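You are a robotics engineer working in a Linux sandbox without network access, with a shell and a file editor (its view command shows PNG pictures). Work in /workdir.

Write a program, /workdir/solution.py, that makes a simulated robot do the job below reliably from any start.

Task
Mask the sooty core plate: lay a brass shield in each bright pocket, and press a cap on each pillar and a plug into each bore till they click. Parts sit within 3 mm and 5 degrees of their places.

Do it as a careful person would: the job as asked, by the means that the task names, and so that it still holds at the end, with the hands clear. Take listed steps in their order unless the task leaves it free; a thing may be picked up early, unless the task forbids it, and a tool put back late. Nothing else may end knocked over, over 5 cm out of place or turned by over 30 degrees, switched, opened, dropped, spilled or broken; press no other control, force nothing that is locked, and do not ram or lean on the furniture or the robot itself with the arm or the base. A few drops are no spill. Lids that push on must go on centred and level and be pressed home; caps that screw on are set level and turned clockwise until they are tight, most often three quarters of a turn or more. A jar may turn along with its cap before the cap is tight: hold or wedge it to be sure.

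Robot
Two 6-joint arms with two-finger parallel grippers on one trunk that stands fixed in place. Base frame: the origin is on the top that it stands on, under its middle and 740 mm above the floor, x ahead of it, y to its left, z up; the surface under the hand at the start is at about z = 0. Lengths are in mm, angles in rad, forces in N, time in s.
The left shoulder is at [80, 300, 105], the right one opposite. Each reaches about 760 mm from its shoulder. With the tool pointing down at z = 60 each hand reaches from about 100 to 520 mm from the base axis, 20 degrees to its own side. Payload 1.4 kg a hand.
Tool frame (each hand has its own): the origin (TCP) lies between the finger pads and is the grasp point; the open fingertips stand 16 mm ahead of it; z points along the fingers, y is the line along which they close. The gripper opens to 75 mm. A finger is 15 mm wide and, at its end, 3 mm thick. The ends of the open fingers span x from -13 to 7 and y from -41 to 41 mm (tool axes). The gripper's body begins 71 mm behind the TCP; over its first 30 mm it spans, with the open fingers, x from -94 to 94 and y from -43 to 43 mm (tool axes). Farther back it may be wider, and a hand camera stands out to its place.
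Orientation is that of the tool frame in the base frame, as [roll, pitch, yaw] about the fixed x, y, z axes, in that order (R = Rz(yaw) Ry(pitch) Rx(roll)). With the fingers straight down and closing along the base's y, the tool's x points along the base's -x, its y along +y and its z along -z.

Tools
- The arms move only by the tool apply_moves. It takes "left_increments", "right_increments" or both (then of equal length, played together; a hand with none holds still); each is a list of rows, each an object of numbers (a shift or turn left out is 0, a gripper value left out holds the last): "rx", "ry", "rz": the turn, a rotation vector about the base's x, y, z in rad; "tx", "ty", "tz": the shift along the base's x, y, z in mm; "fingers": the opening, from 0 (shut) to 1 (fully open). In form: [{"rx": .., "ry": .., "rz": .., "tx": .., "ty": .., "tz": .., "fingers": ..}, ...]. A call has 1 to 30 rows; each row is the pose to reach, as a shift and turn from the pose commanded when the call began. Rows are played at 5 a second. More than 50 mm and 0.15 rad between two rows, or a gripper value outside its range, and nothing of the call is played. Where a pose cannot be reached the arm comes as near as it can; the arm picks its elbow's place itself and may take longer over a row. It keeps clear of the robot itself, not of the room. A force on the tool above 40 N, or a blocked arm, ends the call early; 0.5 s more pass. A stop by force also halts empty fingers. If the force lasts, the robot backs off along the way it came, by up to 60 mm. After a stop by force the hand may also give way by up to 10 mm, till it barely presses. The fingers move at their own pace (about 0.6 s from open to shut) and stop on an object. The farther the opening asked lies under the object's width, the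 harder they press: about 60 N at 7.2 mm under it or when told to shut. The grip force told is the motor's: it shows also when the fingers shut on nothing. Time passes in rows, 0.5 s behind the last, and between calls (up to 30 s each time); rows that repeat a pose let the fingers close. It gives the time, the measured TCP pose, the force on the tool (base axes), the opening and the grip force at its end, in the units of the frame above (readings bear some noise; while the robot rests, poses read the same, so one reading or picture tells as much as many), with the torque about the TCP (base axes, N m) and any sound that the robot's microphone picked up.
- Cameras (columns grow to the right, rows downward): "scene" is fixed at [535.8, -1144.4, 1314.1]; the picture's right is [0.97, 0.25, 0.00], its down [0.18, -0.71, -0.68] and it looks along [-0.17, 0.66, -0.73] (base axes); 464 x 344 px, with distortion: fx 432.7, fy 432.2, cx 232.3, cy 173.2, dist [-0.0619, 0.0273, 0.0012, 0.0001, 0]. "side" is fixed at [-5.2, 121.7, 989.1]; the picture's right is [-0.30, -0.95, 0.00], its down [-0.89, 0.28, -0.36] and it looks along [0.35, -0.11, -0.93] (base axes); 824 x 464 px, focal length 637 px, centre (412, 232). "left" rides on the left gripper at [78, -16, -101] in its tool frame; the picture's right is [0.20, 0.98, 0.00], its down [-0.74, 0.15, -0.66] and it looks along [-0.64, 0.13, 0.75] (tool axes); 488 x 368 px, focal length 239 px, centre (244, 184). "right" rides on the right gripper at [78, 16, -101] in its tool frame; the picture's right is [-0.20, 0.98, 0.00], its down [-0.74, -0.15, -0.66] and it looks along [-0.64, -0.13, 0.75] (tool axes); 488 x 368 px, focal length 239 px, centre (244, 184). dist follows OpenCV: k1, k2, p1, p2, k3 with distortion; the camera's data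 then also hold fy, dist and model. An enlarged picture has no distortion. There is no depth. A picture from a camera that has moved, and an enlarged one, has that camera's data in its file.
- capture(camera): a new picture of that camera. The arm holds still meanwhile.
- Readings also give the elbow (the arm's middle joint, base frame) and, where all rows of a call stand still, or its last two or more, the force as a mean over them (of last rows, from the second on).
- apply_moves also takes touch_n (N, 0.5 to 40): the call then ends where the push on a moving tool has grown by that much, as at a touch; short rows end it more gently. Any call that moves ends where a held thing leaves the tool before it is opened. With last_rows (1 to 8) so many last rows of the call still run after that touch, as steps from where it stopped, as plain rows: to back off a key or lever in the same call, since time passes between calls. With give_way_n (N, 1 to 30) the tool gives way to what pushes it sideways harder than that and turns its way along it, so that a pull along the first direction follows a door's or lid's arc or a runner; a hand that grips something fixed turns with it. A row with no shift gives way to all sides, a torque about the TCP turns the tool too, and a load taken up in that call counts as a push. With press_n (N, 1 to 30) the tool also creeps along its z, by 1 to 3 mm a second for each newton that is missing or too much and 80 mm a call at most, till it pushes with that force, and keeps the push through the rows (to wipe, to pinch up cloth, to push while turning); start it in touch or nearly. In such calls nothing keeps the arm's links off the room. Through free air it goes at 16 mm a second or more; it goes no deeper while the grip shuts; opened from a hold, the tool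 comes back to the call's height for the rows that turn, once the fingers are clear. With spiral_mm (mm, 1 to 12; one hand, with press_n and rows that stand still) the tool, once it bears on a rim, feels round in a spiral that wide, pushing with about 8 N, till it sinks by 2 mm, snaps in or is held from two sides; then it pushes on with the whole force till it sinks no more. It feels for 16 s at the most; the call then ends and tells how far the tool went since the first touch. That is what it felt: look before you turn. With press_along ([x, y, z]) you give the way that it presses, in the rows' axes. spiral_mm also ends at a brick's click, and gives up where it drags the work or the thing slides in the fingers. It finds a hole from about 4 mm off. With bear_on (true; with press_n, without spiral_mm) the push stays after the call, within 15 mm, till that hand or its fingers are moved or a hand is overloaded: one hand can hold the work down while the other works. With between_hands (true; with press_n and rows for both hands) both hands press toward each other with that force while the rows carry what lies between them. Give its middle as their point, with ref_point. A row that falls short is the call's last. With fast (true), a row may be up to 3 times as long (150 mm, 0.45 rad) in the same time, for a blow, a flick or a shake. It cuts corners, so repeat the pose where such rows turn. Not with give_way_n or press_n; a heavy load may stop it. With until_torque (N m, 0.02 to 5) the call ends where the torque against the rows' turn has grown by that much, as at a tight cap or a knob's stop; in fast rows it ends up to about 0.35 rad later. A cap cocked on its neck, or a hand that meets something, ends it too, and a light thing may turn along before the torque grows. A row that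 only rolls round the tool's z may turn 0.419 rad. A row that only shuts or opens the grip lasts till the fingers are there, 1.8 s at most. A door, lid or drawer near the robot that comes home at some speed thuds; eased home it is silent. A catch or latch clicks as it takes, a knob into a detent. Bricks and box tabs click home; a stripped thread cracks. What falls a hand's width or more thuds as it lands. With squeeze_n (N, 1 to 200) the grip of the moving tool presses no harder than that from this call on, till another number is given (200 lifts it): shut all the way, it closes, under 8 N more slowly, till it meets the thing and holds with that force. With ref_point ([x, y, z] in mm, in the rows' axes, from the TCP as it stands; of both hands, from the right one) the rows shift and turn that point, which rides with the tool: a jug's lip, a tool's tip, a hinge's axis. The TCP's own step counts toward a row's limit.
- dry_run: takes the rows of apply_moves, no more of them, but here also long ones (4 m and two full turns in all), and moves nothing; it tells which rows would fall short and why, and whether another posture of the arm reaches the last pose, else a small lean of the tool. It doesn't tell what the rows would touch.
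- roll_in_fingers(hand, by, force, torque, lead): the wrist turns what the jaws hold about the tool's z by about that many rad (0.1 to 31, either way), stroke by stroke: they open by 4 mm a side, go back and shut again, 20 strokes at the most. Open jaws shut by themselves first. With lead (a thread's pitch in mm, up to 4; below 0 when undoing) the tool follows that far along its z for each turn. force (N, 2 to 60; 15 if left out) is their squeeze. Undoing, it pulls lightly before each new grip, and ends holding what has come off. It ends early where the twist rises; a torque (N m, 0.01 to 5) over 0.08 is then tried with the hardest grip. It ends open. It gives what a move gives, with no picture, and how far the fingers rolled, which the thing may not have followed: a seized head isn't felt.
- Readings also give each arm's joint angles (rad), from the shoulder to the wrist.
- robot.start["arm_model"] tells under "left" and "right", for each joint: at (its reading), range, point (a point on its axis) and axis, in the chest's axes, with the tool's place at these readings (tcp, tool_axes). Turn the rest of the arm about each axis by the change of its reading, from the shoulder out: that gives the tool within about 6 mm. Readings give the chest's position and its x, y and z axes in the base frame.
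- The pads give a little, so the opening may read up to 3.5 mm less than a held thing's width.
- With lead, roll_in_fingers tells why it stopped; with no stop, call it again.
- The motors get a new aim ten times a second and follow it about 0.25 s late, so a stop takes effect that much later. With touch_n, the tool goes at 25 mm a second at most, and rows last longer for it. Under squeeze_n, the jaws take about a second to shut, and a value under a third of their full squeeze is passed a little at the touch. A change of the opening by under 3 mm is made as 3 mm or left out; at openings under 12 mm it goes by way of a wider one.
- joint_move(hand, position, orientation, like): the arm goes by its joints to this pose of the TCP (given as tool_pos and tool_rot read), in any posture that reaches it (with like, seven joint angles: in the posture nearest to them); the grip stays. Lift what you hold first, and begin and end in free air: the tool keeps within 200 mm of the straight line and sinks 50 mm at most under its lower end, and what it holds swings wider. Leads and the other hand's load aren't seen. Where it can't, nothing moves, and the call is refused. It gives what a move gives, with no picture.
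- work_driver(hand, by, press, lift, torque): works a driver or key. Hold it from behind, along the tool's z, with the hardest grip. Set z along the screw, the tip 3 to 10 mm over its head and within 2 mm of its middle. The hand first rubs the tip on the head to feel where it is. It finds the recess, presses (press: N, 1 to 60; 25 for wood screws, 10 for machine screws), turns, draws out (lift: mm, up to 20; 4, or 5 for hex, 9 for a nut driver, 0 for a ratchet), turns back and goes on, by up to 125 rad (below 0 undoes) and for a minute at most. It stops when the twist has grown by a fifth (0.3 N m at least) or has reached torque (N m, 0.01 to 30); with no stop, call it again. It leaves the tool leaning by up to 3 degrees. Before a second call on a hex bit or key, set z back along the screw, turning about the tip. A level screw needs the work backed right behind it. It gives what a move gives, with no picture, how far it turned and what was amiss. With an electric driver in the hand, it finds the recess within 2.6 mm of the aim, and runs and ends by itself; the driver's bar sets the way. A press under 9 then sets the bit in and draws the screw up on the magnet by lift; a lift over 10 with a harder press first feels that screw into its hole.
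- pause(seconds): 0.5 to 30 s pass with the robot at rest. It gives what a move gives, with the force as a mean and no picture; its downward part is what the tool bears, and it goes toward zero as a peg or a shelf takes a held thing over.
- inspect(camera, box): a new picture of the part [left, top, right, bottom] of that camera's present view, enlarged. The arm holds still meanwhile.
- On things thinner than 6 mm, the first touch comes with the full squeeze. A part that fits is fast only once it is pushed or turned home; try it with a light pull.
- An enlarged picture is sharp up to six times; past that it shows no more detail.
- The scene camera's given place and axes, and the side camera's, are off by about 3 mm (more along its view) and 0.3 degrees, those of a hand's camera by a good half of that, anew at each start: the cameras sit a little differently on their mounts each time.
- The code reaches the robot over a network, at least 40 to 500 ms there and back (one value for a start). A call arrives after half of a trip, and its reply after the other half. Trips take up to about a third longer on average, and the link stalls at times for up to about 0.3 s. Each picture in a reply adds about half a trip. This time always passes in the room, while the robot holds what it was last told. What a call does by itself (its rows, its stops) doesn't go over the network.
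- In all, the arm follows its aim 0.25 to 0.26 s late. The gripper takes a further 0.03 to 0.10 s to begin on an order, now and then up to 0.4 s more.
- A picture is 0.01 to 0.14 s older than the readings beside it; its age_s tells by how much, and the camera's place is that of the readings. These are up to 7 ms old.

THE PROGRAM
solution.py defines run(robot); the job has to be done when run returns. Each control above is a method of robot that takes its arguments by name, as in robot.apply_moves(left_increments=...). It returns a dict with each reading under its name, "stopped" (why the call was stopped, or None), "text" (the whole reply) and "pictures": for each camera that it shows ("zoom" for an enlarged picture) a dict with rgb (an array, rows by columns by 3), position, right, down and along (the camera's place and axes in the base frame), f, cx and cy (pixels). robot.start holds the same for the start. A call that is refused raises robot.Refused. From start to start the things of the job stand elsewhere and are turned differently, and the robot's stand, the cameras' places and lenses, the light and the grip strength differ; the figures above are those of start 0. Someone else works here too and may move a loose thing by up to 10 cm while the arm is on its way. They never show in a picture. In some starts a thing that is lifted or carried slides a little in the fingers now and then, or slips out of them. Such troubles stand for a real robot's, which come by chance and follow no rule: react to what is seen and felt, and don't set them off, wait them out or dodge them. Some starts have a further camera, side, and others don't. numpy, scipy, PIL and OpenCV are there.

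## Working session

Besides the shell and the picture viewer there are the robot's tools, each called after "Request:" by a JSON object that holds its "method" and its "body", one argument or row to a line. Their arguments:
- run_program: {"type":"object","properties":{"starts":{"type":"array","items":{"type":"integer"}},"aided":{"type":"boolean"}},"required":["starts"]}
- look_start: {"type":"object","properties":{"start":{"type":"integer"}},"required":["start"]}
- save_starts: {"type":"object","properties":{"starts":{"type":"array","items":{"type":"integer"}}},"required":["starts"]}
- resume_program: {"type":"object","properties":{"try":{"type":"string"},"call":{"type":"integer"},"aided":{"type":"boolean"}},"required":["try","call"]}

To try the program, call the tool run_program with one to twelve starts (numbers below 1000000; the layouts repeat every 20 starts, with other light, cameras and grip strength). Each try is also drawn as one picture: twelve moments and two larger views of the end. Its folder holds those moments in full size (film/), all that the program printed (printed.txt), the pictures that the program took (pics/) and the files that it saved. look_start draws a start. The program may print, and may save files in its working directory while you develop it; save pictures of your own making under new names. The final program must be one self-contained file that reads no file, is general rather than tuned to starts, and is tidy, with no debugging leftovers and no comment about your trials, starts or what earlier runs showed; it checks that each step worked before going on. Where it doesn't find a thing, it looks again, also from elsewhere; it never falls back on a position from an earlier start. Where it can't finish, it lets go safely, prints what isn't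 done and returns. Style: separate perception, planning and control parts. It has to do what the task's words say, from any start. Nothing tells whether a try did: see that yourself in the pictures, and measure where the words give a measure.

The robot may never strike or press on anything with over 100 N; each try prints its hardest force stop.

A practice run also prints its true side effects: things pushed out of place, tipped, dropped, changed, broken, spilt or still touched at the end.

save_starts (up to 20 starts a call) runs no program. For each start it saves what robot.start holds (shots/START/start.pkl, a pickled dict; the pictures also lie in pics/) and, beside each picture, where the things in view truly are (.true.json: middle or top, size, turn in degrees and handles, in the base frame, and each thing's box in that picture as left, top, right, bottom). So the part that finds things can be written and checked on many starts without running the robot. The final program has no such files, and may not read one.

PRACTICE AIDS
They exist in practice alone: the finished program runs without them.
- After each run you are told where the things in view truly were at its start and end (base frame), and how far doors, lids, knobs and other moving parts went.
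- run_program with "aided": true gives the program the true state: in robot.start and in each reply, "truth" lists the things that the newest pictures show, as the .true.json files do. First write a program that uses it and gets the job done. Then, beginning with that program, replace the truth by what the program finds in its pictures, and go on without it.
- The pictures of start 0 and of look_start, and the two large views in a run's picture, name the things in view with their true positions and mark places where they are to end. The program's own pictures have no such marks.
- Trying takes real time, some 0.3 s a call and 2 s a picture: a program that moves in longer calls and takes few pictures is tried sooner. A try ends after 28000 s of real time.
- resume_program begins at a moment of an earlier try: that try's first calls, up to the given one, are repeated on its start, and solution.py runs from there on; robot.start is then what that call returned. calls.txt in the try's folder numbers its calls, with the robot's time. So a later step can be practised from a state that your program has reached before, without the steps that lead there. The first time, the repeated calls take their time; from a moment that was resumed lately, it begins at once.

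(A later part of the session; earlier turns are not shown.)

Request:
{"method": "run_program", "body": {
  "starts": [200,203,206,208,211,214,217,219,222,225,229,236]
}}

```text
start 200: the program ran to its end; ended at 871 s after 630 calls; force stops 0; side effects: none; picture: runs/026_start200/film.png
truly, at the start (base frame, mm): oblong shield middle [420.0, -321.0, 25.0], turned 122.0 degrees; round shield middle [277.0, 240.0, 25.0], turned -65.0 degrees; pillar cap middle [433.0, 209.0, 24.0], turned -169.0 degrees; pillar cap middle [496.0, 55.0, 24.0], turned -74.0 degrees; pillar cap middle [397.0, 282.0, 24.0], turned 2.0 degrees; wide pillar cap middle [352.0, 123.0, 29.0], turned -102.0 degrees; large bore plug middle [281.0, -165.0, 27.0], turned -93.0 degrees; large bore plug middle [286.0, 137.0, 27.0], turned -38.0 degrees; small bore plug middle [332.0, -162.0, 22.0], turned 89.0 degrees; small bore plug middle [361.0, -303.0, 22.0], turned 136.0 degrees; blue t-shirt middle [343.0, -521.0, 46.0], its own corners (two of the hem, then the upper outer ends) [[386.0, -423.0, 2.0], [367.0, -455.0, 2.0], [303.0, -424.0, 31.0], [317.0, -425.0, 4.0]], the middle of its top edge [322.0, -580.0, 79.0], 12% lying open; sooty core plate middle [372.0, -20.0, 39.0], turned -90.0 degrees; blue kit board middle [372.0, -20.0, 11.0], turned -90.0 degrees
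truly, at the end (base frame, mm): oblong shield middle [372.0, 8.0, 42.0], turned -90.0 degrees; round shield middle [372.0, -48.0, 42.0], turned 121.0 degrees; pillar cap middle [324.0, -100.0, 54.0], turned -1.0 degrees; pillar cap middle [324.0, 60.0, 54.0], turned 44.0 degrees; pillar cap middle [420.0, 60.0, 54.0], turned 89.0 degrees; wide pillar cap middle [420.0, -100.0, 54.0], turned -168.0 degrees; large bore plug middle [372.0, -100.0, 37.0], turned -50.0 degrees; large bore plug middle [372.0, 60.0, 37.0], turned 84.0 degrees; small bore plug middle [322.0, -20.0, 37.0], turned -168.0 degrees; small bore plug middle [422.0, -20.0, 37.0], turned -87.0 degrees; blue t-shirt middle [343.0, -521.0, 46.0], its own corners (two of the hem, then the upper outer ends) [[386.0, -423.0, 2.0], [367.0, -455.0, 2.0], [303.0, -424.0, 31.0], [317.0, -425.0, 4.0]], the middle of its top edge [322.0, -580.0, 79.0], 12% lying open; folded blue t-shirt middle [381.0, -799.0, 29.0], turned -89.0 degrees; folded blue t-shirt middle [398.0, -794.0, 9.0], turned -91.0 degrees
Setback: apply_moves stopped in row 7 (left hand): the held thing left the tool; the commanded pose is now the measured one
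Setback: apply_moves stopped in row 5 (left hand): the held thing left the tool; the commanded pose is now the measured one
Setback: the small plug is not where it was
Setback: the small plug lies otherwise than was thought
All ten parts are seated.
cpu 75

start 203: the program ran to its end; ended at 985 s after 689 calls; force stops 0; side effects: none; picture: runs/026_start203/film.png
truly, at the start (base frame, mm): oblong shield middle [380.0, -263.0, 25.0], turned 73.0 degrees; round shield middle [380.0, 208.0, 25.0], turned -90.0 degrees; pillar cap middle [465.0, 231.0, 24.0], turned -136.0 degrees; pillar cap middle [424.0, -160.0, 24.0], turned -33.0 degrees; pillar cap middle [361.0, 261.0, 24.0], turned -36.0 degrees; wide pillar cap middle [532.0, -12.0, 15.0], turned 92.0 degrees; large bore plug middle [285.0, -235.0, 27.0], turned 2.0 degrees; large bore plug middle [308.0, 193.0, 27.0], turned 98.0 degrees; small bore plug middle [481.0, 41.0, 22.0], turned 86.0 degrees; small bore plug middle [309.0, -314.0, 22.0], turned 169.0 degrees; blue t-shirt middle [343.0, -521.0, 46.0], its own corners (two of the hem, then the upper outer ends) [[386.0, -423.0, 2.0], [367.0, -455.0, 2.0], [303.0, -424.0, 31.0], [317.0, -425.0, 4.0]], the middle of its top edge [322.0, -580.0, 79.0], 12% lying open; sooty core plate middle [372.0, -20.0, 39.0], turned -90.0 degrees; blue kit board middle [372.0, -20.0, 11.0], turned -90.0 degrees
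truly, at the end (base frame, mm): oblong shield middle [372.0, 8.0, 42.0], turned -89.0 degrees; round shield middle [372.0, -48.0, 42.0], turned 54.0 degrees; pillar cap middle [420.0, 60.0, 54.0], turned 102.0 degrees; pillar cap middle [324.0, -100.0, 54.0], turned -81.0 degrees; pillar cap middle [324.0, 60.0, 54.0], turned -169.0 degrees; wide pillar cap middle [420.0, -100.0, 54.0], turned -85.0 degrees; large bore plug middle [372.0, -100.0, 37.0], turned 100.0 degrees; large bore plug middle [372.0, 60.0, 37.0], turned 86.0 degrees; small bore plug middle [322.0, -20.0, 37.0], turned -145.0 degrees; small bore plug middle [422.0, -20.0, 37.0], turned -109.0 degrees; blue t-shirt middle [343.0, -521.0, 46.0], its own corners (two of the hem, then the upper outer ends) [[386.0, -423.0, 2.0], [367.0, -455.0, 2.0], [303.0, -424.0, 31.0], [317.0, -425.0, 4.0]], the middle of its top edge [322.0, -580.0, 79.0], 12% lying open; folded blue t-shirt middle [381.0, -799.0, 29.0], turned -89.0 degrees; folded blue t-shirt middle [398.0, -794.0, 9.0], turned -91.0 degrees
All ten parts are seated.
cpu 80

start 206: the program ran to its end; ended at 815 s after 558 calls; force stops 0; side effects: none; picture: runs/026_start206/film.png
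truly, at the start (base frame, mm): oblong shield middle [261.0, -118.0, 25.0], turned 82.0 degrees; round shield middle [313.0, 284.0, 25.0], turned 167.0 degrees; pillar cap middle [216.0, 210.0, 24.0], turned 55.0 degrees; pillar cap middle [384.0, -138.0, 24.0], turned -36.0 degrees; pillar cap middle [213.0, 61.0, 24.0], turned -31.0 degrees; wide pillar cap middle [426.0, 193.0, 29.0], turned 149.0 degrees; large bore plug middle [244.0, -218.0, 27.0], turned 173.0 degrees; large bore plug middle [229.0, 289.0, 27.0], turned 25.0 degrees; small bore plug middle [463.0, -74.0, 14.0], turned -26.0 degrees; small bore plug middle [282.0, -203.0, 22.0], turned 90.0 degrees; blue t-shirt middle [293.0, -471.0, 46.0], its own corners (two of the hem, then the upper outer ends) [[336.0, -373.0, 2.0], [317.0, -405.0, 2.0], [253.0, -374.0, 31.0], [267.0, -375.0, 4.0]], the middle of its top edge [272.0, -530.0, 79.0], 12% lying open; sooty core plate middle [322.0, 30.0, 39.0], turned -90.0 degrees; blue kit board middle [322.0, 30.0, 11.0], turned -90.0 degrees
truly, at the end (base frame, mm): oblong shield middle [322.0, 58.0, 42.0], turned 89.0 degrees; round shield middle [322.0, 2.0, 42.0], turned 141.0 degrees; pillar cap middle [274.0, 110.0, 54.0], turned 104.0 degrees; pillar cap middle [274.0, -50.0, 54.0], turned -87.0 degrees; pillar cap middle [370.0, 110.0, 54.0], turned 103.0 degrees; wide pillar cap middle [370.0, -50.0, 54.0], turned 179.0 degrees; large bore plug middle [322.0, -50.0, 37.0], turned -147.0 degrees; large bore plug middle [322.0, 110.0, 37.0], turned 16.0 degrees; small bore plug middle [372.0, 30.0, 37.0], turned -116.0 degrees; small bore plug middle [272.0, 30.0, 37.0], turned -165.0 degrees; blue t-shirt middle [293.0, -471.0, 46.0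], its own corners (two of the hem, then the upper outer ends) [[336.0, -373.0, 2.0], [317.0, -405.0, 2.0], [253.0, -374.0, 31.0], [267.0, -375.0, 4.0]], the middle of its top edge [272.0, -530.0, 79.0], 12% lying open; folded blue t-shirt middle [331.0, -749.0, 29.0], turned -89.0 degrees; folded blue t-shirt middle [348.0, -744.0, 9.0], turned -91.0 degrees
All ten parts are seated.
cpu 69

start 208: the program ran to its end; ended at 1143 s after 727 calls; force stops 0; side effects: none; picture: runs/026_start208/film.png
truly, at the start (base frame, mm): oblong shield middle [262.0, -300.0, 25.0], turned 107.0 degrees; round shield middle [378.0, 285.0, 25.0], turned 162.0 degrees; pillar cap middle [490.0, 286.0, 24.0], turned -137.0 degrees; pillar cap middle [404.0, 118.0, 24.0], turned 170.0 degrees; pillar cap middle [449.0, 270.0, 24.0], turned 179.0 degrees; wide pillar cap middle [544.0, 159.0, 15.0], turned 97.0 degrees; large bore plug middle [468.0, -267.0, 27.0], turned -80.0 degrees; large bore plug middle [280.0, 241.0, 27.0], turned 28.0 degrees; small bore plug middle [531.0, -121.0, 10.0], turned -2.0 degrees; small bore plug middle [376.0, -296.0, 22.0], turned -57.0 degrees; blue t-shirt middle [343.0, -521.0, 46.0], its own corners (two of the hem, then the upper outer ends) [[386.0, -423.0, 2.0], [367.0, -455.0, 2.0], [303.0, -424.0, 31.0], [317.0, -425.0, 4.0]], the middle of its top edge [322.0, -580.0, 79.0], 12% lying open; sooty core plate middle [372.0, -20.0, 39.0], turned -90.0 degrees; blue kit board middle [372.0, -20.0, 11.0], turned -90.0 degrees
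truly, at the end (base frame, mm): oblong shield middle [372.0, 8.0, 42.0], turned 91.0 degrees; round shield middle [372.0, -48.0, 42.0], turned -149.0 degrees; pillar cap middle [324.0, -100.0, 54.0], turned 66.0 degrees; pillar cap middle [324.0, 60.0, 54.0], turned 49.0 degrees; pillar cap middle [420.0, 60.0, 54.0], turned 65.0 degrees; wide pillar cap middle [420.0, -100.0, 54.0], turned -177.0 degrees; large bore plug middle [372.0, -100.0, 37.0], turned 32.0 degrees; large bore plug middle [372.0, 60.0, 37.0], turned 4.0 degrees; small bore plug middle [422.0, -20.0, 37.0], turned -122.0 degrees; small bore plug middle [322.0, -20.0, 37.0], turned 154.0 degrees; blue t-shirt middle [343.0, -521.0, 46.0], its own corners (two of the hem, then the upper outer ends) [[386.0, -423.0, 2.0], [367.0, -455.0, 2.0], [303.0, -424.0, 31.0], [317.0, -425.0, 4.0]], the middle of its top edge [322.0, -580.0, 79.0], 12% lying open; folded blue t-shirt middle [381.0, -799.0, 29.0], turned -89.0 degrees; folded blue t-shirt middle [398.0, -794.0, 9.0], turned -91.0 degrees
Setback: the cap is not where it was
Setback: the small plug is not where it was
All ten parts are seated.
cpu 86

start 211: the program ran to its end; ended at 878 s after 579 calls; force stops 0; side effects: none; picture: runs/026_start211/film.png
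truly, at the start (base frame, mm): oblong shield middle [232.0, -183.0, 25.0], turned 113.0 degrees; round shield middle [207.0, 67.0, 25.0], turned 63.0 degrees; pillar cap middle [379.0, 204.0, 24.0], turned 13.0 degrees; pillar cap middle [351.0, 127.0, 24.0], turned -24.0 degrees; pillar cap middle [279.0, 279.0, 24.0], turned -151.0 degrees; wide pillar cap middle [478.0, 16.0, 15.0], turned -91.0 degrees; large bore plug middle [423.0, -249.0, 27.0], turned -73.0 degrees; large bore plug middle [369.0, 261.0, 27.0], turned 120.0 degrees; small bore plug middle [312.0, 111.0, 22.0], turned -145.0 degrees; small bore plug middle [297.0, -285.0, 22.0], turned 61.0 degrees; blue t-shirt middle [293.0, -521.0, 46.0], its own corners (two of the hem, then the upper outer ends) [[336.0, -423.0, 2.0], [317.0, -455.0, 2.0], [253.0, -424.0, 31.0], [267.0, -425.0, 4.0]], the middle of its top edge [272.0, -580.0, 79.0], 12% lying open; sooty core plate middle [322.0, -20.0, 39.0], turned -90.0 degrees; blue kit board middle [322.0, -20.0, 11.0], turned -90.0 degrees
truly, at the end (base frame, mm): oblong shield middle [322.0, 8.0, 42.0], turned -90.0 degrees; round shield middle [322.0, -48.0, 42.0], turned 5.0 degrees; pillar cap middle [370.0, 60.0, 54.0], turned 65.0 degrees; pillar cap middle [274.0, 60.0, 54.0], turned 84.0 degrees; pillar cap middle [274.0, -100.0, 54.0], turned -87.0 degrees; wide pillar cap middle [370.0, -100.0, 54.0], turned 89.0 degrees; large bore plug middle [322.0, -100.0, 37.0], turned -98.0 degrees; large bore plug middle [322.0, 60.0, 37.0], turned -125.0 degrees; small bore plug middle [272.0, -20.0, 37.0], turned 130.0 degrees; small bore plug middle [372.0, -20.0, 37.0], turned 168.0 degrees; blue t-shirt middle [293.0, -521.0, 46.0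], its own corners (two of the hem, then the upper outer ends) [[336.0, -423.0, 2.0], [317.0, -455.0, 2.0], [253.0, -424.0, 31.0], [267.0, -425.0, 4.0]], the middle of its top edge [272.0, -580.0, 79.0], 12% lying open; folded blue t-shirt middle [331.0, -799.0, 29.0], turned -89.0 degrees; folded blue t-shirt middle [348.0, -794.0, 9.0], turned -91.0 degrees
Setback: the wide cap is not where it was
All ten parts are seated.
cpu 74

start 214: the program ran to its end; ended at 899 s after 549 calls; force stops 0; side effects: none; picture: runs/026_start214/film.png
truly, at the start (base frame, mm): oblong shield middle [268.0, -150.0, 25.0], turned -167.0 degrees; round shield middle [326.0, 193.0, 25.0], turned 116.0 degrees; pillar cap middle [468.0, 266.0, 24.0], turned -42.0 degrees; pillar cap middle [482.0, -110.0, 24.0], turned 6.0 degrees; pillar cap middle [258.0, 2.0, 24.0], turned 35.0 degrees; wide pillar cap middle [386.0, 150.0, 29.0], turned 159.0 degrees; large bore plug middle [431.0, -283.0, 27.0], turned -32.0 degrees; large bore plug middle [377.0, 266.0, 27.0], turned 37.0 degrees; small bore plug middle [404.0, -181.0, 22.0], turned -120.0 degrees; small bore plug middle [255.0, -202.0, 22.0], turned 24.0 degrees; blue t-shirt middle [343.0, -521.0, 46.0], its own corners (two of the hem, then the upper outer ends) [[386.0, -423.0, 2.0], [367.0, -455.0, 2.0], [303.0, -424.0, 31.0], [317.0, -425.0, 4.0]], the middle of its top edge [322.0, -580.0, 79.0], 12% lying open; sooty core plate middle [372.0, -20.0, 39.0], turned -90.0 degrees; blue kit board middle [372.0, -20.0, 11.0], turned -90.0 degrees
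truly, at the end (base frame, mm): oblong shield middle [372.0, 8.0, 42.0], turned 90.0 degrees; round shield middle [372.0, -48.0, 42.0], turned 164.0 degrees; pillar cap middle [324.0, 60.0, 54.0], turned -169.0 degrees; pillar cap middle [324.0, -100.0, 54.0], turned -133.0 degrees; pillar cap middle [420.0, 60.0, 54.0], turned 74.0 degrees; wide pillar cap middle [420.0, -100.0, 54.0], turned 117.0 degrees; large bore plug middle [372.0, -100.0, 37.0], turned -6.0 degrees; large bore plug middle [372.0, 60.0, 37.0], turned 18.0 degrees; small bore plug middle [422.0, -20.0, 37.0], turned -88.0 degrees; small bore plug middle [322.0, -20.0, 37.0], turned 170.0 degrees; blue t-shirt middle [343.0, -521.0, 46.0], its own corners (two of the hem, then the upper outer ends) [[386.0, -423.0, 2.0], [367.0, -455.0, 2.0], [303.0, -424.0, 31.0], [317.0, -425.0, 4.0]], the middle of its top edge [322.0, -580.0, 79.0], 12% lying open; folded blue t-shirt middle [381.0, -799.0, 29.0], turned -89.0 degrees; folded blue t-shirt middle [398.0, -794.0, 9.0], turned -91.0 degrees
Setback: the cap is not where it was
All ten parts are seated.
cpu 68

start 217: the program ran to its end; ended at 829 s after 598 calls; force stops 0; side effects: none; picture: runs/026_start217/film.png
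truly, at the start (base frame, mm): oblong shield middle [339.0, -324.0, 25.0], turned -72.0 degrees; round shield middle [436.0, 276.0, 25.0], turned 11.0 degrees; pillar cap middle [224.0, 195.0, 24.0], turned -84.0 degrees; pillar cap middle [468.0, -105.0, 17.0], turned 22.0 degrees; pillar cap middle [432.0, 186.0, 24.0], turned -48.0 degrees; wide pillar cap middle [358.0, 158.0, 29.0], turned -76.0 degrees; large bore plug middle [215.0, -137.0, 27.0], turned -103.0 degrees; large bore plug middle [332.0, 253.0, 27.0], turned 156.0 degrees; small bore plug middle [447.0, 48.0, 22.0], turned 122.0 degrees; small bore plug middle [225.0, -277.0, 22.0], turned -42.0 degrees; blue t-shirt middle [293.0, -521.0, 46.0], its own corners (two of the hem, then the upper outer ends) [[336.0, -423.0, 2.0], [317.0, -455.0, 2.0], [253.0, -424.0, 31.0], [267.0, -425.0, 4.0]], the middle of its top edge [272.0, -580.0, 79.0], 12% lying open; sooty core plate middle [322.0, -20.0, 39.0], turned -90.0 degrees; blue kit board middle [322.0, -20.0, 11.0], turned -90.0 degrees
truly, at the end (base frame, mm): oblong shield middle [322.0, 8.0, 42.0], turned -90.0 degrees; round shield middle [322.0, -48.0, 42.0], turned 1.0 degrees; pillar cap middle [274.0, 60.0, 54.0], turned 103.0 degrees; pillar cap middle [274.0, -100.0, 54.0], turned -58.0 degrees; pillar cap middle [370.0, 60.0, 54.0], turned -17.0 degrees; wide pillar cap middle [370.0, -100.0, 54.0], turned -180.0 degrees; large bore plug middle [322.0, -100.0, 37.0], turned 111.0 degrees; large bore plug middle [322.0, 60.0, 37.0], turned 88.0 degrees; small bore plug middle [272.0, -20.0, 37.0], turned 124.0 degrees; small bore plug middle [372.0, -20.0, 37.0], turned -72.0 degrees; blue t-shirt middle [293.0, -521.0,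 46.0], its own corners (two of the hem, then the upper outer ends) [[336.0, -423.0, 2.0], [317.0, -455.0, 2.0], [253.0, -424.0, 31.0], [267.0, -425.0, 4.0]], the middle of its top edge [272.0, -580.0, 79.0], 12% lying open; folded blue t-shirt middle [331.0, -799.0, 29.0], turned -89.0 degrees; folded blue t-shirt middle [348.0, -794.0, 9.0], turned -91.0 degrees
Setback: the round shield is not where it was
All ten parts are seated.
cpu 72

start 219: the program ran to its end; ended at 1001 s after 584 calls; force stops 0; side effects: none; picture: runs/026_start219/film.png
truly, at the start (base frame, mm): oblong shield middle [254.0, 37.0, 25.0], turned -5.0 degrees; round shield middle [417.0, 208.0, 25.0], turned 38.0 degrees; pillar cap middle [481.0, 241.0, 24.0], turned 76.0 degrees; pillar cap middle [379.0, -160.0, 24.0], turned -7.0 degrees; pillar cap middle [264.0, -33.0, 24.0], turned 127.0 degrees; wide pillar cap middle [490.0, 106.0, 29.0], turned 26.0 degrees; large bore plug middle [259.0, -222.0, 27.0], turned -97.0 degrees; large bore plug middle [397.0, 287.0, 27.0], turned 41.0 degrees; small bore plug middle [470.0, -113.0, 22.0], turned -19.0 degrees; small bore plug middle [354.0, -236.0, 22.0], turned 60.0 degrees; blue t-shirt middle [343.0, -521.0, 46.0], its own corners (two of the hem, then the upper outer ends) [[386.0, -423.0, 2.0], [367.0, -455.0, 2.0], [303.0, -424.0, 31.0], [317.0, -425.0, 4.0]], the middle of its top edge [322.0, -580.0, 79.0], 12% lying open; sooty core plate middle [372.0, -20.0, 39.0], turned -90.0 degrees; blue kit board middle [372.0, -20.0, 11.0], turned -90.0 degrees
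truly, at the end (base frame, mm): oblong shield middle [372.0, 8.0, 42.0], turned 90.0 degrees; round shield middle [372.0, -48.0, 42.0], turned -138.0 degrees; pillar cap middle [324.0, 60.0, 54.0], turned 75.0 degrees; pillar cap middle [374.0, -146.0, 24.0], turned 47.0 degrees; pillar cap middle [324.0, -100.0, 54.0], turned 137.0 degrees; wide pillar cap middle [420.0, -100.0, 54.0], turned 1.0 degrees; large bore plug middle [372.0, -100.0, 37.0], turned -38.0 degrees; large bore plug middle [372.0, 60.0, 37.0], turned -113.0 degrees; small bore plug middle [322.0, -20.0, 37.0], turned -169.0 degrees; small bore plug middle [422.0, -20.0, 37.0], turned -152.0 degrees; blue t-shirt middle [343.0, -521.0, 46.0], its own corners (two of the hem, then the upper outer ends) [[386.0, -423.0, 2.0], [367.0, -455.0, 2.0], [303.0, -424.0, 31.0], [317.0, -425.0, 4.0]], the middle of its top edge [322.0, -580.0, 79.0], 12% lying open; folded blue t-shirt middle [381.0, -799.0, 29.0], turned -89.0 degrees; folded blue t-shirt middle [398.0, -794.0, 9.0], turned -91.0 degrees
Setback: apply_moves stopped in row 6 (left hand): the held thing left the tool; the commanded pose is now the measured one
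Setback: no hand gets at the cap
Setback: no hand gets at the cap
Setback: no hand gets at the cap
Setback: no hand gets at the cap
Setback: no hand gets at the cap
Setback: no hand gets at the cap
Setback: no hand gets at the cap
Setback: no hand gets at the cap
Setback: no hand gets at the cap
Setback: the large plug is not where it was
Setback: the small plug is not where it was
Not done: 1 x cap
cpu 88

start 222: the program ran to its end; ended at 916 s after 614 calls; force stops 0; side effects: none; picture: runs/026_start222/film.png
truly, at the start (base frame, mm): oblong shield middle [300.0, -244.0, 25.0], turned 91.0 degrees; round shield middle [368.0, 266.0, 25.0], turned 68.0 degrees; pillar cap middle [277.0, 208.0, 24.0], turned -154.0 degrees; pillar cap middle [487.0, -121.0, 24.0], turned 178.0 degrees; pillar cap middle [463.0, 266.0, 24.0], turned 40.0 degrees; wide pillar cap middle [492.0, 140.0, 29.0], turned -16.0 degrees; large bore plug middle [284.0, -162.0, 27.0], turned -133.0 degrees; large bore plug middle [312.0, 250.0, 27.0], turned -90.0 degrees; small bore plug middle [356.0, -196.0, 22.0], turned -150.0 degrees; small bore plug middle [377.0, -280.0, 22.0], turned 168.0 degrees; blue t-shirt middle [343.0, -521.0, 46.0], its own corners (two of the hem, then the upper outer ends) [[386.0, -423.0, 2.0], [367.0, -455.0, 2.0], [303.0, -424.0, 31.0], [317.0, -425.0, 4.0]], the middle of its top edge [322.0, -580.0, 79.0], 12% lying open; sooty core plate middle [372.0, -20.0, 39.0], turned -90.0 degrees; blue kit board middle [372.0, -20.0, 11.0], turned -90.0 degrees
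truly, at the end (base frame, mm): oblong shield middle [372.0, 8.0, 42.0], turned 89.0 degrees; round shield middle [371.0, -48.0, 42.0], turned 99.0 degrees; pillar cap middle [324.0, 60.0, 54.0], turned 64.0 degrees; pillar cap middle [324.0, -100.0, 54.0], turned 119.0 degrees; pillar cap middle [420.0, 60.0, 54.0], turned 104.0 degrees; wide pillar cap middle [420.0, -100.0, 54.0], turned -38.0 degrees; large bore plug middle [372.0, -100.0, 37.0], turned -79.0 degrees; large bore plug middle [372.0, 60.0, 37.0], turned -118.0 degrees; small bore plug middle [322.0, -20.0, 37.0], turned -177.0 degrees; small bore plug middle [422.0, -20.0, 37.0], turned -169.0 degrees; blue t-shirt middle [343.0, -521.0, 46.0], its own corners (two of the hem, then the upper outer ends) [[386.0, -423.0, 2.0], [367.0, -455.0, 2.0], [303.0, -424.0, 31.0], [317.0, -425.0, 4.0]], the middle of its top edge [322.0, -580.0, 79.0], 12% lying open; folded blue t-shirt middle [381.0, -799.0, 29.0], turned -89.0 degrees; folded blue t-shirt middle [398.0, -794.0, 9.0], turned -91.0 degrees
Setback: the small plug is not where it was
All ten parts are seated.
cpu 72

start 225: the program ran to its end; ended at 851 s after 566 calls; force stops 0; side effects: none; picture: runs/026_start225/film.png
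truly, at the start (base frame, mm): oblong shield middle [339.0, -258.0, 25.0], turned -14.0 degrees; round shield middle [330.0, 258.0, 25.0], turned -90.0 degrees; pillar cap middle [410.0, 312.0, 24.0], turned -87.0 degrees; pillar cap middle [393.0, -113.0, 24.0], turned 110.0 degrees; pillar cap middle [218.0, 210.0, 24.0], turned 93.0 degrees; wide pillar cap middle [428.0, 81.0, 29.0], turned -61.0 degrees; large bore plug middle [280.0, -249.0, 27.0], turned -96.0 degrees; large bore plug middle [305.0, 319.0, 27.0], turned 100.0 degrees; small bore plug middle [302.0, -108.0, 22.0], turned 59.0 degrees; small bore plug middle [241.0, -222.0, 22.0], turned 59.0 degrees; blue t-shirt middle [293.0, -471.0, 46.0], its own corners (two of the hem, then the upper outer ends) [[336.0, -373.0, 2.0], [317.0, -405.0, 2.0], [253.0, -374.0, 31.0], [267.0, -375.0, 4.0]], the middle of its top edge [272.0, -530.0, 79.0], 12% lying open; sooty core plate middle [322.0, 30.0, 39.0], turned -90.0 degrees; blue kit board middle [322.0, 30.0, 11.0], turned -90.0 degrees
truly, at the end (base frame, mm): oblong shield middle [322.0, 58.0, 42.0], turned 90.0 degrees; round shield middle [322.0, 1.0, 42.0], turned -123.0 degrees; pillar cap middle [370.0, 110.0, 54.0], turned 103.0 degrees; pillar cap middle [274.0, 110.0, 54.0], turned 78.0 degrees; pillar cap middle [274.0, -50.0, 54.0], turned -80.0 degrees; wide pillar cap middle [370.0, -50.0, 54.0], turned -112.0 degrees; large bore plug middle [322.0, -50.0, 37.0], turned -78.0 degrees; large bore plug middle [322.0, 110.0, 37.0], turned -150.0 degrees; small bore plug middle [372.0, 30.0, 37.0], turned -177.0 degrees; small bore plug middle [272.0, 30.0, 37.0], turned 114.0 degrees; blue t-shirt middle [293.0, -471.0, 46.0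], its own corners (two of the hem, then the upper outer ends) [[336.0, -373.0, 2.0], [317.0, -405.0, 2.0], [253.0, -374.0, 31.0], [267.0, -375.0, 4.0]], the middle of its top edge [272.0, -530.0, 79.0], 12% lying open; folded blue t-shirt middle [331.0, -749.0, 29.0], turned -89.0 degrees; folded blue t-shirt middle [348.0, -744.0, 9.0], turned -91.0 degrees
All ten parts are seated.
cpu 71

start 229: the program ran to its end; ended at 818 s after 570 calls; force stops 0; side effects: none; picture: runs/026_start229/film.png
truly, at the start (base frame, mm): oblong shield middle [355.0, -232.0, 25.0], turned -43.0 degrees; round shield middle [409.0, 241.0, 25.0], turned -113.0 degrees; pillar cap middle [273.0, 66.0, 24.0], turned -3.0 degrees; pillar cap middle [429.0, -138.0, 24.0], turned -29.0 degrees; pillar cap middle [345.0, 288.0, 24.0], turned 40.0 degrees; wide pillar cap middle [490.0, 171.0, 29.0], turned -41.0 degrees; large bore plug middle [418.0, -193.0, 27.0], turned -70.0 degrees; large bore plug middle [274.0, 130.0, 27.0], turned -102.0 degrees; small bore plug middle [331.0, -176.0, 22.0], turned -15.0 degrees; small bore plug middle [283.0, -209.0, 22.0], turned 74.0 degrees; blue t-shirt middle [343.0, -471.0, 46.0], its own corners (two of the hem, then the upper outer ends) [[386.0, -373.0, 2.0], [367.0, -405.0, 2.0], [303.0, -374.0, 31.0], [317.0, -375.0, 4.0]], the middle of its top edge [322.0, -530.0, 79.0], 12% lying open; sooty core plate middle [372.0, 30.0, 39.0], turned -90.0 degrees; blue kit board middle [372.0, 30.0, 11.0], turned -90.0 degrees
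truly, at the end (base frame, mm): oblong shield middle [372.0, 58.0, 42.0], turned -90.0 degrees; round shield middle [372.0, 2.0, 42.0], turned -79.0 degrees; pillar cap middle [324.0, 110.0, 54.0], turned 104.0 degrees; pillar cap middle [324.0, -50.0, 54.0], turned -103.0 degrees; pillar cap middle [420.0, 110.0, 54.0], turned 37.0 degrees; wide pillar cap middle [420.0, -50.0, 54.0], turned 58.0 degrees; large bore plug middle [372.0, -50.0, 37.0], turned -75.0 degrees; large bore plug middle [372.0, 110.0, 37.0], turned 52.0 degrees; small bore plug middle [322.0, 30.0, 37.0], turned 139.0 degrees; small bore plug middle [422.0, 30.0, 37.0], turned -120.0 degrees; blue t-shirt middle [343.0, -471.0, 46.0], its own corners (two of the hem, then the upper outer ends) [[386.0, -373.0, 2.0], [367.0, -405.0, 2.0], [303.0, -374.0, 31.0], [317.0, -375.0, 4.0]], the middle of its top edge [322.0, -530.0, 79.0], 12% lying open; folded blue t-shirt middle [381.0, -749.0, 29.0], turned -89.0 degrees; folded blue t-shirt middle [398.0, -744.0, 9.0], turned -91.0 degrees
Setback: the small plug is not where it was
All ten parts are seated.
cpu 70

start 236: the program ran to its end; ended at 647 s after 519 calls; force stops 0; side effects: none; picture: runs/026_start236/film.png
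truly, at the start (base frame, mm): oblong shield middle [305.0, -126.0, 25.0], turned 101.0 degrees; round shield middle [381.0, 366.0, 25.0], turned 113.0 degrees; pillar cap middle [259.0, 268.0, 24.0], turned -2.0 degrees; pillar cap middle [485.0, 160.0, 24.0], turned -32.0 degrees; pillar cap middle [312.0, 265.0, 29.0], turned -90.0 degrees; wide pillar cap middle [491.0, 63.0, 29.0], turned 30.0 degrees; large bore plug middle [416.0, -209.0, 27.0], turned -135.0 degrees; large bore plug middle [261.0, 203.0, 27.0], turned 52.0 degrees; small bore plug middle [359.0, 222.0, 22.0], turned 151.0 degrees; small bore plug middle [276.0, -63.0, 22.0], turned 39.0 degrees; blue t-shirt middle [343.0, -421.0, 46.0], its own corners (two of the hem, then the upper outer ends) [[386.0, -323.0, 2.0], [367.0, -355.0, 2.0], [303.0, -324.0, 31.0], [317.0, -325.0, 4.0]], the middle of its top edge [322.0, -480.0, 79.0], 12% lying open; sooty core plate middle [372.0, 80.0, 39.0], turned -90.0 degrees; blue kit board middle [372.0, 80.0, 11.0], turned -90.0 degrees; folded blue t-shirt middle [398.0, -694.0, 9.0], turned -91.0 degrees; folded blue t-shirt middle [381.0, -699.0, 29.0], turned -89.0 degrees
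truly, at the end (base frame, mm): oblong shield middle [372.0, 108.0, 42.0], turned 90.0 degrees; round shield middle [372.0, 52.0, 42.0], turned 31.0 degrees; pillar cap middle [420.0, 160.0, 54.0], turned 96.0 degrees; pillar cap middle [324.0, 160.0, 54.0], turned -161.0 degrees; pillar cap middle [324.0, 0.0, 54.0], turned 134.0 degrees; wide pillar cap middle [420.0, 0.0, 54.0], turned 23.0 degrees; large bore plug middle [372.0, 0.0, 37.0], turned -138.0 degrees; large bore plug middle [372.0, 160.0, 37.0], turned 0.0 degrees; small bore plug middle [422.0, 80.0, 37.0], turned 169.0 degrees; small bore plug middle [322.0, 80.0, 37.0], turned 167.0 degrees; blue t-shirt middle [343.0, -421.0, 46.0], its own corners (two of the hem, then the upper outer ends) [[386.0, -323.0, 2.0], [367.0, -355.0, 2.0], [303.0, -324.0, 31.0], [317.0, -325.0, 4.0]], the middle of its top edge [322.0, -480.0, 79.0], 12% lying open; folded blue t-shirt middle [381.0, -699.0, 29.0], turned -89.0 degrees; folded blue t-shirt middle [398.0, -694.0, 9.0], turned -91.0 degrees; sooty core plate middle [372.0, 80.0, 39.0], turned -90.0 degrees; blue kit board middle [372.0, 80.0, 11.0], turned -90.0 degrees
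Setback: the round shield is not where it was
All ten parts are seated.
cpu 64
```

```bash
cd /workdir && python ok.py 026; grep -nE "TRANSFER|TROUBLE|PRESS|identify|again cap|settled" runs/026_start219/trace.txt | sed -n 8,75p | cut -c1-190; cat src/60_space.py src/62_grasps.py
```

```text
026_start200 snaps 8 transfers 16 presses 8 blocked 2 searches 1 nograsp 0 hidden 0
     [253 p112 t354] apply_moves stopped in row 7 (left hand): the held thing left the tool; the commanded pose is 
     [290 p124 t404] apply_moves stopped in row 5 (left hand): the held thing left the tool; the commanded pose is 
     [444 p184 t616] the small plug is not where it was
     [507 p205 t719] the small plug lies otherwise than was thought
026_start203 snaps 8 transfers 15 presses 8 blocked 6 searches 0 nograsp 0 hidden 0
026_start206 snaps 8 transfers 12 presses 8 blocked 3 searches 0 nograsp 0 hidden 0
026_start208 snaps 8 transfers 17 presses 8 blocked 4 searches 0 nograsp 0 hidden 0
     [315 p118 t475] the cap is not where it was
     [645 p247 t1004] the small plug is not where it was
026_start211 snaps 8 transfers 14 presses 8 blocked 2 searches 3 nograsp 0 hidden 0
     [106 p58 t153] the wide cap is not where it was
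026_start214 snaps 8 transfers 14 presses 8 blocked 0 searches 1 nograsp 0 hidden 0
     [201 p95 t327] the cap is not where it was
026_start217 snaps 8 transfers 14 presses 8 blocked 0 searches 7 nograsp 0 hidden 0
     [43 p29 t64] the round shield is not where it was
026_start219 snaps 7 transfers 13 presses 7 blocked 2 searches 3 nograsp 0 hidden 0
     [245 p114 t417] apply_moves stopped in row 6 (left hand): the held thing left the tool; the commanded pose is 
     [255 p119 t435] no hand gets at the cap
     [261 p122 t444] no hand gets at the cap
     [270 p125 t465] no hand gets at the cap
     [276 p128 t475] no hand gets at the cap
     [282 p131 t488] no hand gets at the cap
     [288 p134 t501] no hand gets at the cap
     [294 p137 t511] no hand gets at the cap
     [300 p140 t522] no hand gets at the cap
     [306 p143 t532] no hand gets at the cap
     [359 p164 t612] the large plug is not where it was
     [423 p188 t731] the small plug is not where it was
026_start222 snaps 8 transfers 14 presses 8 blocked 1 searches 0 nograsp 0 hidden 0
     [535 p216 t785] the small plug is not where it was
026_start225 snaps 8 transfers 14 presses 8 blocked 0 searches 0 nograsp 0 hidden 0
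026_start229 snaps 8 transfers 11 presses 8 blocked 3 searches 1 nograsp 0 hidden 0
     [509 p202 t721] the small plug is not where it was
026_start236 snaps 8 transfers 12 presses 8 blocked 0 searches 1 nograsp 0 hidden 0
     [41 p28 t58] the round shield is not where it was
16:[12 p10 t4] identify large plug [-112.08 -204.51   25.93] 1.14 True
18:[13 p11 t4] identify small plug [ -14.91 -220.99   19.91] 89.92 True
20:[14 p12 t4] identify small plug [100.99 -95.98  20.72] 91.32 True
36:[37 p26 t66] TRANSFER round shield left 2.58 from [ 46.84 228.04  24.5 ] 0.01 lean -5.00 -5.00 to [  0. -28.  30.] [ -0.06 -28.11  58.05] 
42:[41 p28 t78]   settled [ 44.94 227.31  12.  ] 0.00 0.76
65:[70 p40 t122]   settled [ -0.16 -27.71  30.  ] 0.00 0.83
66:[70 p40 t122] TRANSFER oblong shield left 2.33 from [-117.18   56.33   24.5 ] 0.00 lean 0.00 -0.00 to [ 0. 28. 30.] [-0.87 27.5  58.  ] 
71:[73 p42 t132]   settled [-117.73   56.35   12.  ] 0.00 0.93
94:[104 p54 t174]   settled [ 0.01 28.01 29.99] 0.01 0.81
95:[104 p54 t174] TRANSFER wide cap left 2.97 from [119.08 125.65  28.63] 0.00 lean 30.00 30.00 to [ 48.  -80.   37.1] [ 43.85 -75.85  83.26] 
100:[107 p56 t182]   settled [118.75 126.01  12.  ] 0.00 0.80
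120:[132 p66 t215]   settled [ 47.97 -80.11  38.25] 0.34 0.85
121:[132 p66 t215] PRESS wide cap right 0.84 0.00 -5.00
127:[137 p69 t226]   settled [ 47.88 -79.91  38.49] 0.09 0.95
135:[148 p72 t244]   settled [ 48.01 -79.95  37.26] 0.18 0.94
139:[151 p74 t250] again cap [0.34 3.26 0.34] 90.07
141:[151 p74 t250]   settled [  22.76 -148.36   24.  ] 90.00 0.82
142:[151 p74 t250] TRANSFER cap left 3.48 from [109.83 260.62  24.  ] 90.00 lean 30.00 -60.00 to [-48.   80.   37.1] [-43.92  87.07  80.97] 
146:[155 p76 t262] again cap [-2.06  4.3   0.93] 89.67
148:[155 p76 t262]   settled [122.22 275.77  24.  ] 90.00 0.78
166:[179 p86 t296] again cap [  0.47   1.08 -10.83] 0.24
168:[179 p86 t296]   settled [-48.37  79.99  38.47] 0.24 0.74
169:[179 p86 t296] PRESS cap left 0.59 0.00 -0.00
172:[183 p89 t302] again cap [ 0.06  0.2  -0.21] 0.08
174:[183 p89 t302]   settled [-48.36  80.1   38.26] 0.08 0.83
179:[192 p92 t316] again cap [ 0.13 -0.01 -1.24] 0.02
181:[192 p92 t316]   settled [-48.22  80.11  37.01] 0.02 0.84
183:[192 p92 t316] TRANSFER cap right 3.58 from [-107.2   -13.9    23.98] 90.00 lean 30.00 -60.00 to [-48.  -80.   37.1] [-55.07 -75.92  80.97] 
187:[197 p94 t332] again cap [1.19 2.02 0.42] 89.59
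189:[197 p94 t332]   settled [-117.28    1.18   23.97] 90.00 0.74
207:[219 p104 t365] again cap [ -0.11   0.17 -11.56] 0.21
209:[219 p104 t365]   settled [-48.4 -80.4  38. ] 0.21 0.83
210:[219 p104 t365] PRESS cap right 0.59 0.00 -0.00
213:[224 p107 t376] again cap [0.06 0.2  0.12] 0.12
215:[224 p107 t376]   settled [-48.32 -80.2   38.12] 0.12 0.87
221:[234 p110 t390] again cap [ 0.13  0.13 -1.25] 0.11
223:[234 p110 t390]   settled [-48.13 -80.09  36.87] 0.11 0.91
225:[234 p110 t390] TRANSFER cap left 5.89 from [   9.2  -138.74   24.  ] 90.00 lean 30.00 -60.00 to [48.  80.  37.1] [50.11 87.88 80.97] 
229:[238 p112 t404] again cap [-0.43  0.49 -0.25] 89.96
231:[238 p112 t404]   settled [  22.02 -147.69   24.  ] 90.00 0.64
238:[245 p114 t417] TROUBLE apply_moves stopped in row 6 (left hand): the held thing left the tool; the commanded pose is now the measured one
243:[252 p117 t429] identify cap [   1.98 -127.1    23.33] 89.93 True
247:[255 p119 t435] again cap [ 0.1   0.26 -1.02] 89.73
249:[255 p119 t435]   settled [  14.02 -137.68   23.99] 90.00 0.73
250:[255 p119 t435] TROUBLE no hand gets at the cap
254:[261 p122 t444] again cap [-0.16 -0.18 -0.97] 90.09
256:[261 p122 t444]   settled [  13.86 -137.78   23.98] 90.00 0.84
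257:[261 p122 t444] TROUBLE no hand gets at the cap
262:[270 p125 t465] again cap [ 0.48  0.03 -0.28] 90.19
264:[270 p125 t465]   settled [  14.14 -137.73   24.  ] 90.00 0.79
265:[270 p125 t465] TROUBLE no hand gets at the cap
269:[276 p128 t475] again cap [-0.27 -0.16 -0.72] 89.86
271:[276 p128 t475]   settled [  13.86 -137.74   24.  ] 90.00 0.65
272:[276 p128 t475] TROUBLE no hand gets at the cap
276:[282 p131 t488] again cap [ 0.17 -0.2   0.45] 89.34
278:[282 p131 t488]   settled [  14.15 -137.49   24.  ] 90.00 0.84
279:[282 p131 t488] TROUBLE no hand gets at the cap
283:[288 p134 t501] again cap [-0.13 -0.52 -0.56] 89.69
285:[288 p134 t501]   settled [  13.89 -137.88   24.  ] 90.00 0.83
286:[288 p134 t501] TROUBLE no hand gets at the cap
290:[294 p137 t511] again cap [0.08 0.1  0.04] 90.22
292:[294 p137 t511]   settled [  14.   -137.77   23.98] 90.00 0.89
293:[294 p137 t511] TROUBLE no hand gets at the cap
297:[300 p140 t522] again cap [-0.35  0.39 -1.04] 89.36
299:[300 p140 t522]   settled [  13.71 -137.61   23.98] 90.00 0.78
300:[300 p140 t522] TROUBLE no hand gets at the cap
304:[306 p143 t532] again cap [ 0.48 -0.28 -0.47] 90.19
306:[306 p143 t532]   settled [  14.06 -137.78   23.98] 90.00 0.88
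# ----------------------------------------------------------------------------
# Planning: free space and paths through it
# ----------------------------------------------------------------------------

TALL = 900.0
RESTING_JOINTS = np.array([-0.6, 0.0, 1.55, 1.2, np.pi / 2, 0.0])


def finger_points():
    cuts, points = np.array(FINGER_CUTS[::-1], float), []
    for z in (16, 10, 3, -5, -15, -25, -35, -43, -50, -63):
        back, front, thick = (np.interp(z, cuts[:, 0], cuts[:, i]) for i in (1, 2, 3))
        across = np.linspace(back, front, 2 + int((front - back) / 14))
        points += [(x, y, z) for x in across for y in (0.0, thick)]
    return np.array(points)


FINGER_POINTS = finger_points()
# Spheres (x, y, z, radius) round the rest of the hand: palm, wrist and the camera's rod.
BODY_SPHERES = np.array(
    [(x, y, -76.0, 13.0) for x in (-83.0, -55.0, -28.0, -1.0) for y in (-34.0, -11.0, 11.0, 34.0)]
    + [(-44.0, 0.0, z, radius) for z, radius in ((-105.0, 45.0), (-140.0, 36.0), (-170.0, 45.0))]
    + [(x, 0.0, -118.0, 16.0) for x in (15.0, 45.0)])


def hand_spheres(hand, gap, load=None):
    """Spheres round the hand and what it holds, each with the room that it should keep."""
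    fingers = [(FINGER_POINTS + (0.0, gap / 2, 0.0)) * (1.0, sense, 1.0) for sense in (1, -1)]
    spheres = np.vstack([np.pad(np.vstack(fingers), ((0, 0), (0, 1))), BODY_SPHERES,
                         (85.0, -17.0 * SIDE[hand], -109.0, 17.0)])
    spheres[:, 3] += 1.5 + 0.03 * np.linalg.norm(spheres[:, :3] - (0.0, 0.0, 12.0), axis=1)
    if load is not None:
        spheres = np.vstack([spheres, np.pad(carry(load.place, load.kind.corners[::5]), ((0, 0), (0, 1)))])
    return spheres


class Space:
    """The room round one hand: every obstacle is taken as its outline from above, drawn up to its top.

    Other things are taken to lie beyond the board's ends, unless these are said to be open.
    """

    CORNER, CELL, CELLS = np.array([-480.0, -700.0]), 1.25, (768, 1120)

    def __init__(self, hand, base, parts, open_ends=False):
        robot = [circle(50.0, 42.0), circle(45.0, 90.0), circle(32.0, TALL), circle(65.0, 200.0, shoulder(hand)),
                 rectangle(np.array([300.0, 200.0]), TALL, (60.0, -530.0 * SIDE[hand]))]
        surroundings = [rectangle(np.array([100.0, 700.0]), TALL, (420.0, 0.0))]
        if not open_ends:
            surroundings += [rectangle(np.array([250.0, 150.0]), top, (50.0, sense * (BOARD_HALF[1] + gap + 150.0)))
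                             for sense in (1, -1) for gap, top in ((55.0, 70.0), (90.0, 150.0))]
        fixture = [rectangle(BOARD_HALF, BOARD_TOP), rectangle(PLATE_HALF, PLATE_TOP)]
        fixture += [circle(outer, RING_TOP, (x, y)) for x, y, _, outer in RINGS]
        fixture += [circle(radius, PILLAR_TOP, (x, y)) for x, y, radius in PILLARS]
        outlines = [carry(base, outline) for outline in robot] + surroundings + fixture
        outlines += [solid.corners for part in parts for solid in part.solids]
        self.layers, free = [], np.ones(self.CELLS, np.uint8)
        outlines.sort(key=lambda outline: -outline[:, 2].max())
        while outlines:
            top = outlines[0][:, 2].max()
            while outlines and outlines[0][:, 2].max() > top - 1.2:
                cells = (outlines.pop(0)[:, 1::-1] - self.CORNER[::-1]) / self.CELL
                cv2.fillConvexPoly(free, cv2.convexHull((8 * cells).astype(np.int32)), 0, shift=3)
            self.layers.append((top, (self.CELL * cv2.distanceTransform(free, cv2.DIST_L2, 5)).ravel() ** 2))

    def cell_of(self, points):
        cells = np.clip((points[..., :2] - self.CORNER) / self.CELL + 0.5, 0, np.array(self.CELLS) - 1).astype(np.int32)
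        return cells[..., 0] * self.CELLS[1] + cells[..., 1]

    def distance(self, points):
        cells, height = self.cell_of(points), points[..., 2].astype(np.float32)
        squared = np.maximum(height, 0.0) ** 2
        for top, aside in self.layers:
            squared = np.minimum(squared, aside[cells] + np.maximum(height - np.float32(top), 0.0) ** 2)
        return np.sqrt(squared)

    def room_beside(self, points):
        """How far it is, on the level, to anything that stands on the board."""
        aside = [aside for top, aside in self.layers if top > BOARD_TOP + 4.0][-1]
        return np.sqrt(aside[self.cell_of(points)])

    def slack(self, tools, spheres):
        """The least room to spare round the spheres, for each tool pose."""
        return (self.distance(carry(tools, spheres[:, :3])) - spheres[:, 3]).min(-1)


def reach_margin(q):
    """As joint_margin; the arm must also neither swing in toward the robot's middle nor stretch out straight."""
    return np.minimum(joint_margin(q), np.nan_to_num(np.minimum(1.35 - q[..., 0], (q[..., 2] - 0.5) / 2)))


def raised(hand, q, lift):
    """Joint angles with the hand higher by about the lift; the wrist gives way at its stop."""
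    higher = joints_for(hand, shifted(forward(hand, q), lift * UP))
    if np.isnan(higher).any():
        higher = q - (0.0, lift / 450.0, 0.0, 0.0, 0.0, 0.0)
    return np.clip(higher, np.minimum(JOINT_LOW + 0.04, q), np.maximum(JOINT_HIGH - 0.04, q))


def plan_path(calibration, space, spheres, start, goal):
    """The corners of the lowest path between two postures that keeps clear of everything."""
    hand, best = calibration.hand, (-np.inf, None)
    for height in (-np.inf, 70.0, 90.0, 110.0, 130.0, 160.0, 200.0, 250.0):
        lifts = [height - calibration.rough_tools(q)[2, 3] for q in (start, goal)]
        over = [raised(hand, q, lift) if lift > 0 else q for q, lift in zip((start, goal), lifts)]
        corners = np.array([start, *over, goal])
        steps = np.vstack([np.linspace(a, b, count) for a, b, count in zip(corners, corners[1:], (8, 50, 8))])
        tools = calibration.rough_tools(steps)
        slack = space.slack(tools, spheres)
        wanted = np.minimum.reduce([np.full(len(steps), 14.0)] + [
            slack[end] - 1.0 + 0.25 * np.linalg.norm(tools[:, :3, 3] - tools[end, :3, 3], axis=1) for end in (0, -1)])
        spare = (slack - wanted).min()
        if spare > best[0]:
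            best = (spare, corners[1:])
        if spare >= 0.0:
            break
    return best[1]
# ----------------------------------------------------------------------------
# Planning: grasps and viewpoints
# ----------------------------------------------------------------------------

HEADINGS = np.arange(24) * np.pi / 12
SLANT_STEP = np.pi / 36
SLANTS = wrapped(np.arange(72) * SLANT_STEP)
PINCH = np.array([-1.0, 0.0, 10.0])
LEAST_PINCH_HEIGHT = 12.5
HOVER = 34.0
SIDE_ROOM = 6.0


@dataclass
class Grip:
    """Tool poses in a part's frame, one for each slant: each turn of the hand about the closing line."""

    holds: np.ndarray
    width: float
    cost: float = 0.0

    @property
    def gap(self):
        return self.width + 2 * SIDE_ROOM


def grip_at(axes, point, width, cost=0.0):
    axes = axes @ tool_axes(0.0, SLANTS)
    return Grip(pose(axes, point - axes @ PINCH), width, cost)


def grips_of(kind):
    """The ways to take a part: across its axis, or by its two ends."""
    headings = HEADINGS[:12 if kind.oblong else 1]
    grips = [grip_at(rot(2, heading), kind.grip, 2 * kind.grip_radius) for heading in headings]
    if kind.clicks:
        grips += [grip_at(rot(0, sense * np.pi / 2), kind.middle, kind.height, 1.0) for sense in (1, -1)]
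    return grips


def rim_grips_of(kind):
    """The ways to take a shield by its leaf."""
    leaf = kind.solids[0].corners
    turns = rot(2, (0.0, np.pi / 2)[:1 + kind.oblong])
    return [grip_at(axes, leaf.mean(0), np.ptp(leaf @ axes[:, 1])) for axes in turns]


def spins_of(kind, places, count=24):
    """For each place, those that look the same."""
    count = 2 if kind.oblong else count
    return places[..., None, :, :] @ pose(rot(2, np.arange(count) * 2 * np.pi / count), np.zeros(3))


def levelled(part):
    """The part's place with its axis set upright or level if it nearly is, and its y axis level."""
    axes = squared_axes(part, 0.1)
    if not part.kind.oblong:
        axes = rot(2, np.arctan2(axes[1, 2], axes[0, 2])) @ rot(1, angle_between(axes[:, 2], UP))
    return pose(axes, part.grip - axes @ part.kind.grip)


def clear_of_ground(kind, place):
    """The place, raised as far as the fingertips need to clear the ground beside the part."""
    grip = carry(place, kind.grip[None])[0]
    lift = max(ground_height(grip) + LEAST_PINCH_HEIGHT - grip[2], 0.0)
    return place if is_overturned(Part(kind, place)) else shifted(place, lift * UP)


def pose_costs(calibration, space, tools, gap, rise):
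    """How risky it is to go straight down to each tool pose from `rise` above it."""
    costs = np.full(tools.shape[:-2], np.inf)
    chosen = (tools[..., 2, 2] < -0.42) & (abs(tools[..., 2, 1]) < 0.52)
    margin = np.minimum(*(reach_margin(calibration.rough_readings(shifted(tools[chosen], lift * UP)))
                          for lift in (-5.0, rise)))
    chosen[chosen], margin = margin > 0.05, margin[margin > 0.05]
    if chosen.any():
        tools = tools[chosen]
        slack = space.slack(tools, hand_spheres(calibration.hand, gap))
        arms = carry(inverse(calibration.base), tools[:, :3, 3]) - shoulder(calibration.hand)
        reach = np.linalg.norm(arms[:, :2], axis=1)
        risk = (1.5 * np.exp(-slack / 2.5) + 6.0 * np.maximum(0.16 - margin, 0.0) + 4.0 * abs(tools[:, 2, 1])
                + (np.maximum(reach - 440.0, 0.0) / 120.0) ** 2 + 1.0 + tools[:, 2, 2])
        halfway = shifted(tools, 0.4 * rise * UP)
        eyes, pinches = carry(halfway, np.array([calibration.seat[:3, 3], PINCH])).swapaxes(0, 1)
        risk += 2.0 * ~in_plain_sight(space, eyes, pinches) + 3.0 * np.maximum(0.25 - unit(eyes - pinches)[:, 2], 0.0)
        costs[chosen] = np.where(slack > -1.5, risk, np.inf)
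    return costs


def sight_line(hand):
    """A line of sight, in the tool frame, through the part of the picture that the fingers leave free."""
    return unit(np.array([-0.33, 0.08 * SIDE[hand], 0.94]))


def viewpoints(calibration, space, targets, distances):
    """Postures, with their cameras, that look at one of the targets from one of the distances."""
    axes = tool_axes(HEADINGS[:, None], np.radians(np.arange(-30, 50, 10))).reshape(-1, 3, 3)
    ahead = [calibration.seat[:3, 3] + distance * sight_line(calibration.hand) for distance in distances]
    tools = np.vstack([pose(axes, target - axes @ point) for target in targets for point in ahead])
    q = calibration.rough_readings(tools)
    keep = reach_margin(q) > 0.06
    if keep.any():
        keep[keep] = space.slack(tools[keep], hand_spheres(calibration.hand, 30.0)) > 16.0
    return q[keep], tools[keep] @ calibration.seat


def in_plain_sight(space, eyes, targets):
    """Which eyes have nothing between them and their targets."""
    steps = np.array([30.0, 40.0, 50.0, 65.0, 80.0, 100.0])[:, None, None]
    return (space.distance(targets + unit(eyes - targets) * steps) > 9.0).all(0)


class Failures:
    """The tool poses at which steps failed, so that the next try is made in another way."""

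    def __init__(self):
        self.poses = {hand: [] for hand in SIDE}

    def note(self, hand, tool):
        self.poses[hand].append(tool)

    def costs(self, hand, tools):
        costs = np.zeros(tools.shape[:-2])
        for failed in self.poses[hand]:
            apart = np.sum((tools[..., :3, 3] - failed[:3, 3]) ** 2, -1) / 35.0**2
            turned_by = 3.0 - np.einsum("...ij,ij->...", tools[..., :3, :3], failed[:3, :3])
            costs += 0.8 * np.exp(-apart - turned_by / 0.45**2)
        return costs
```

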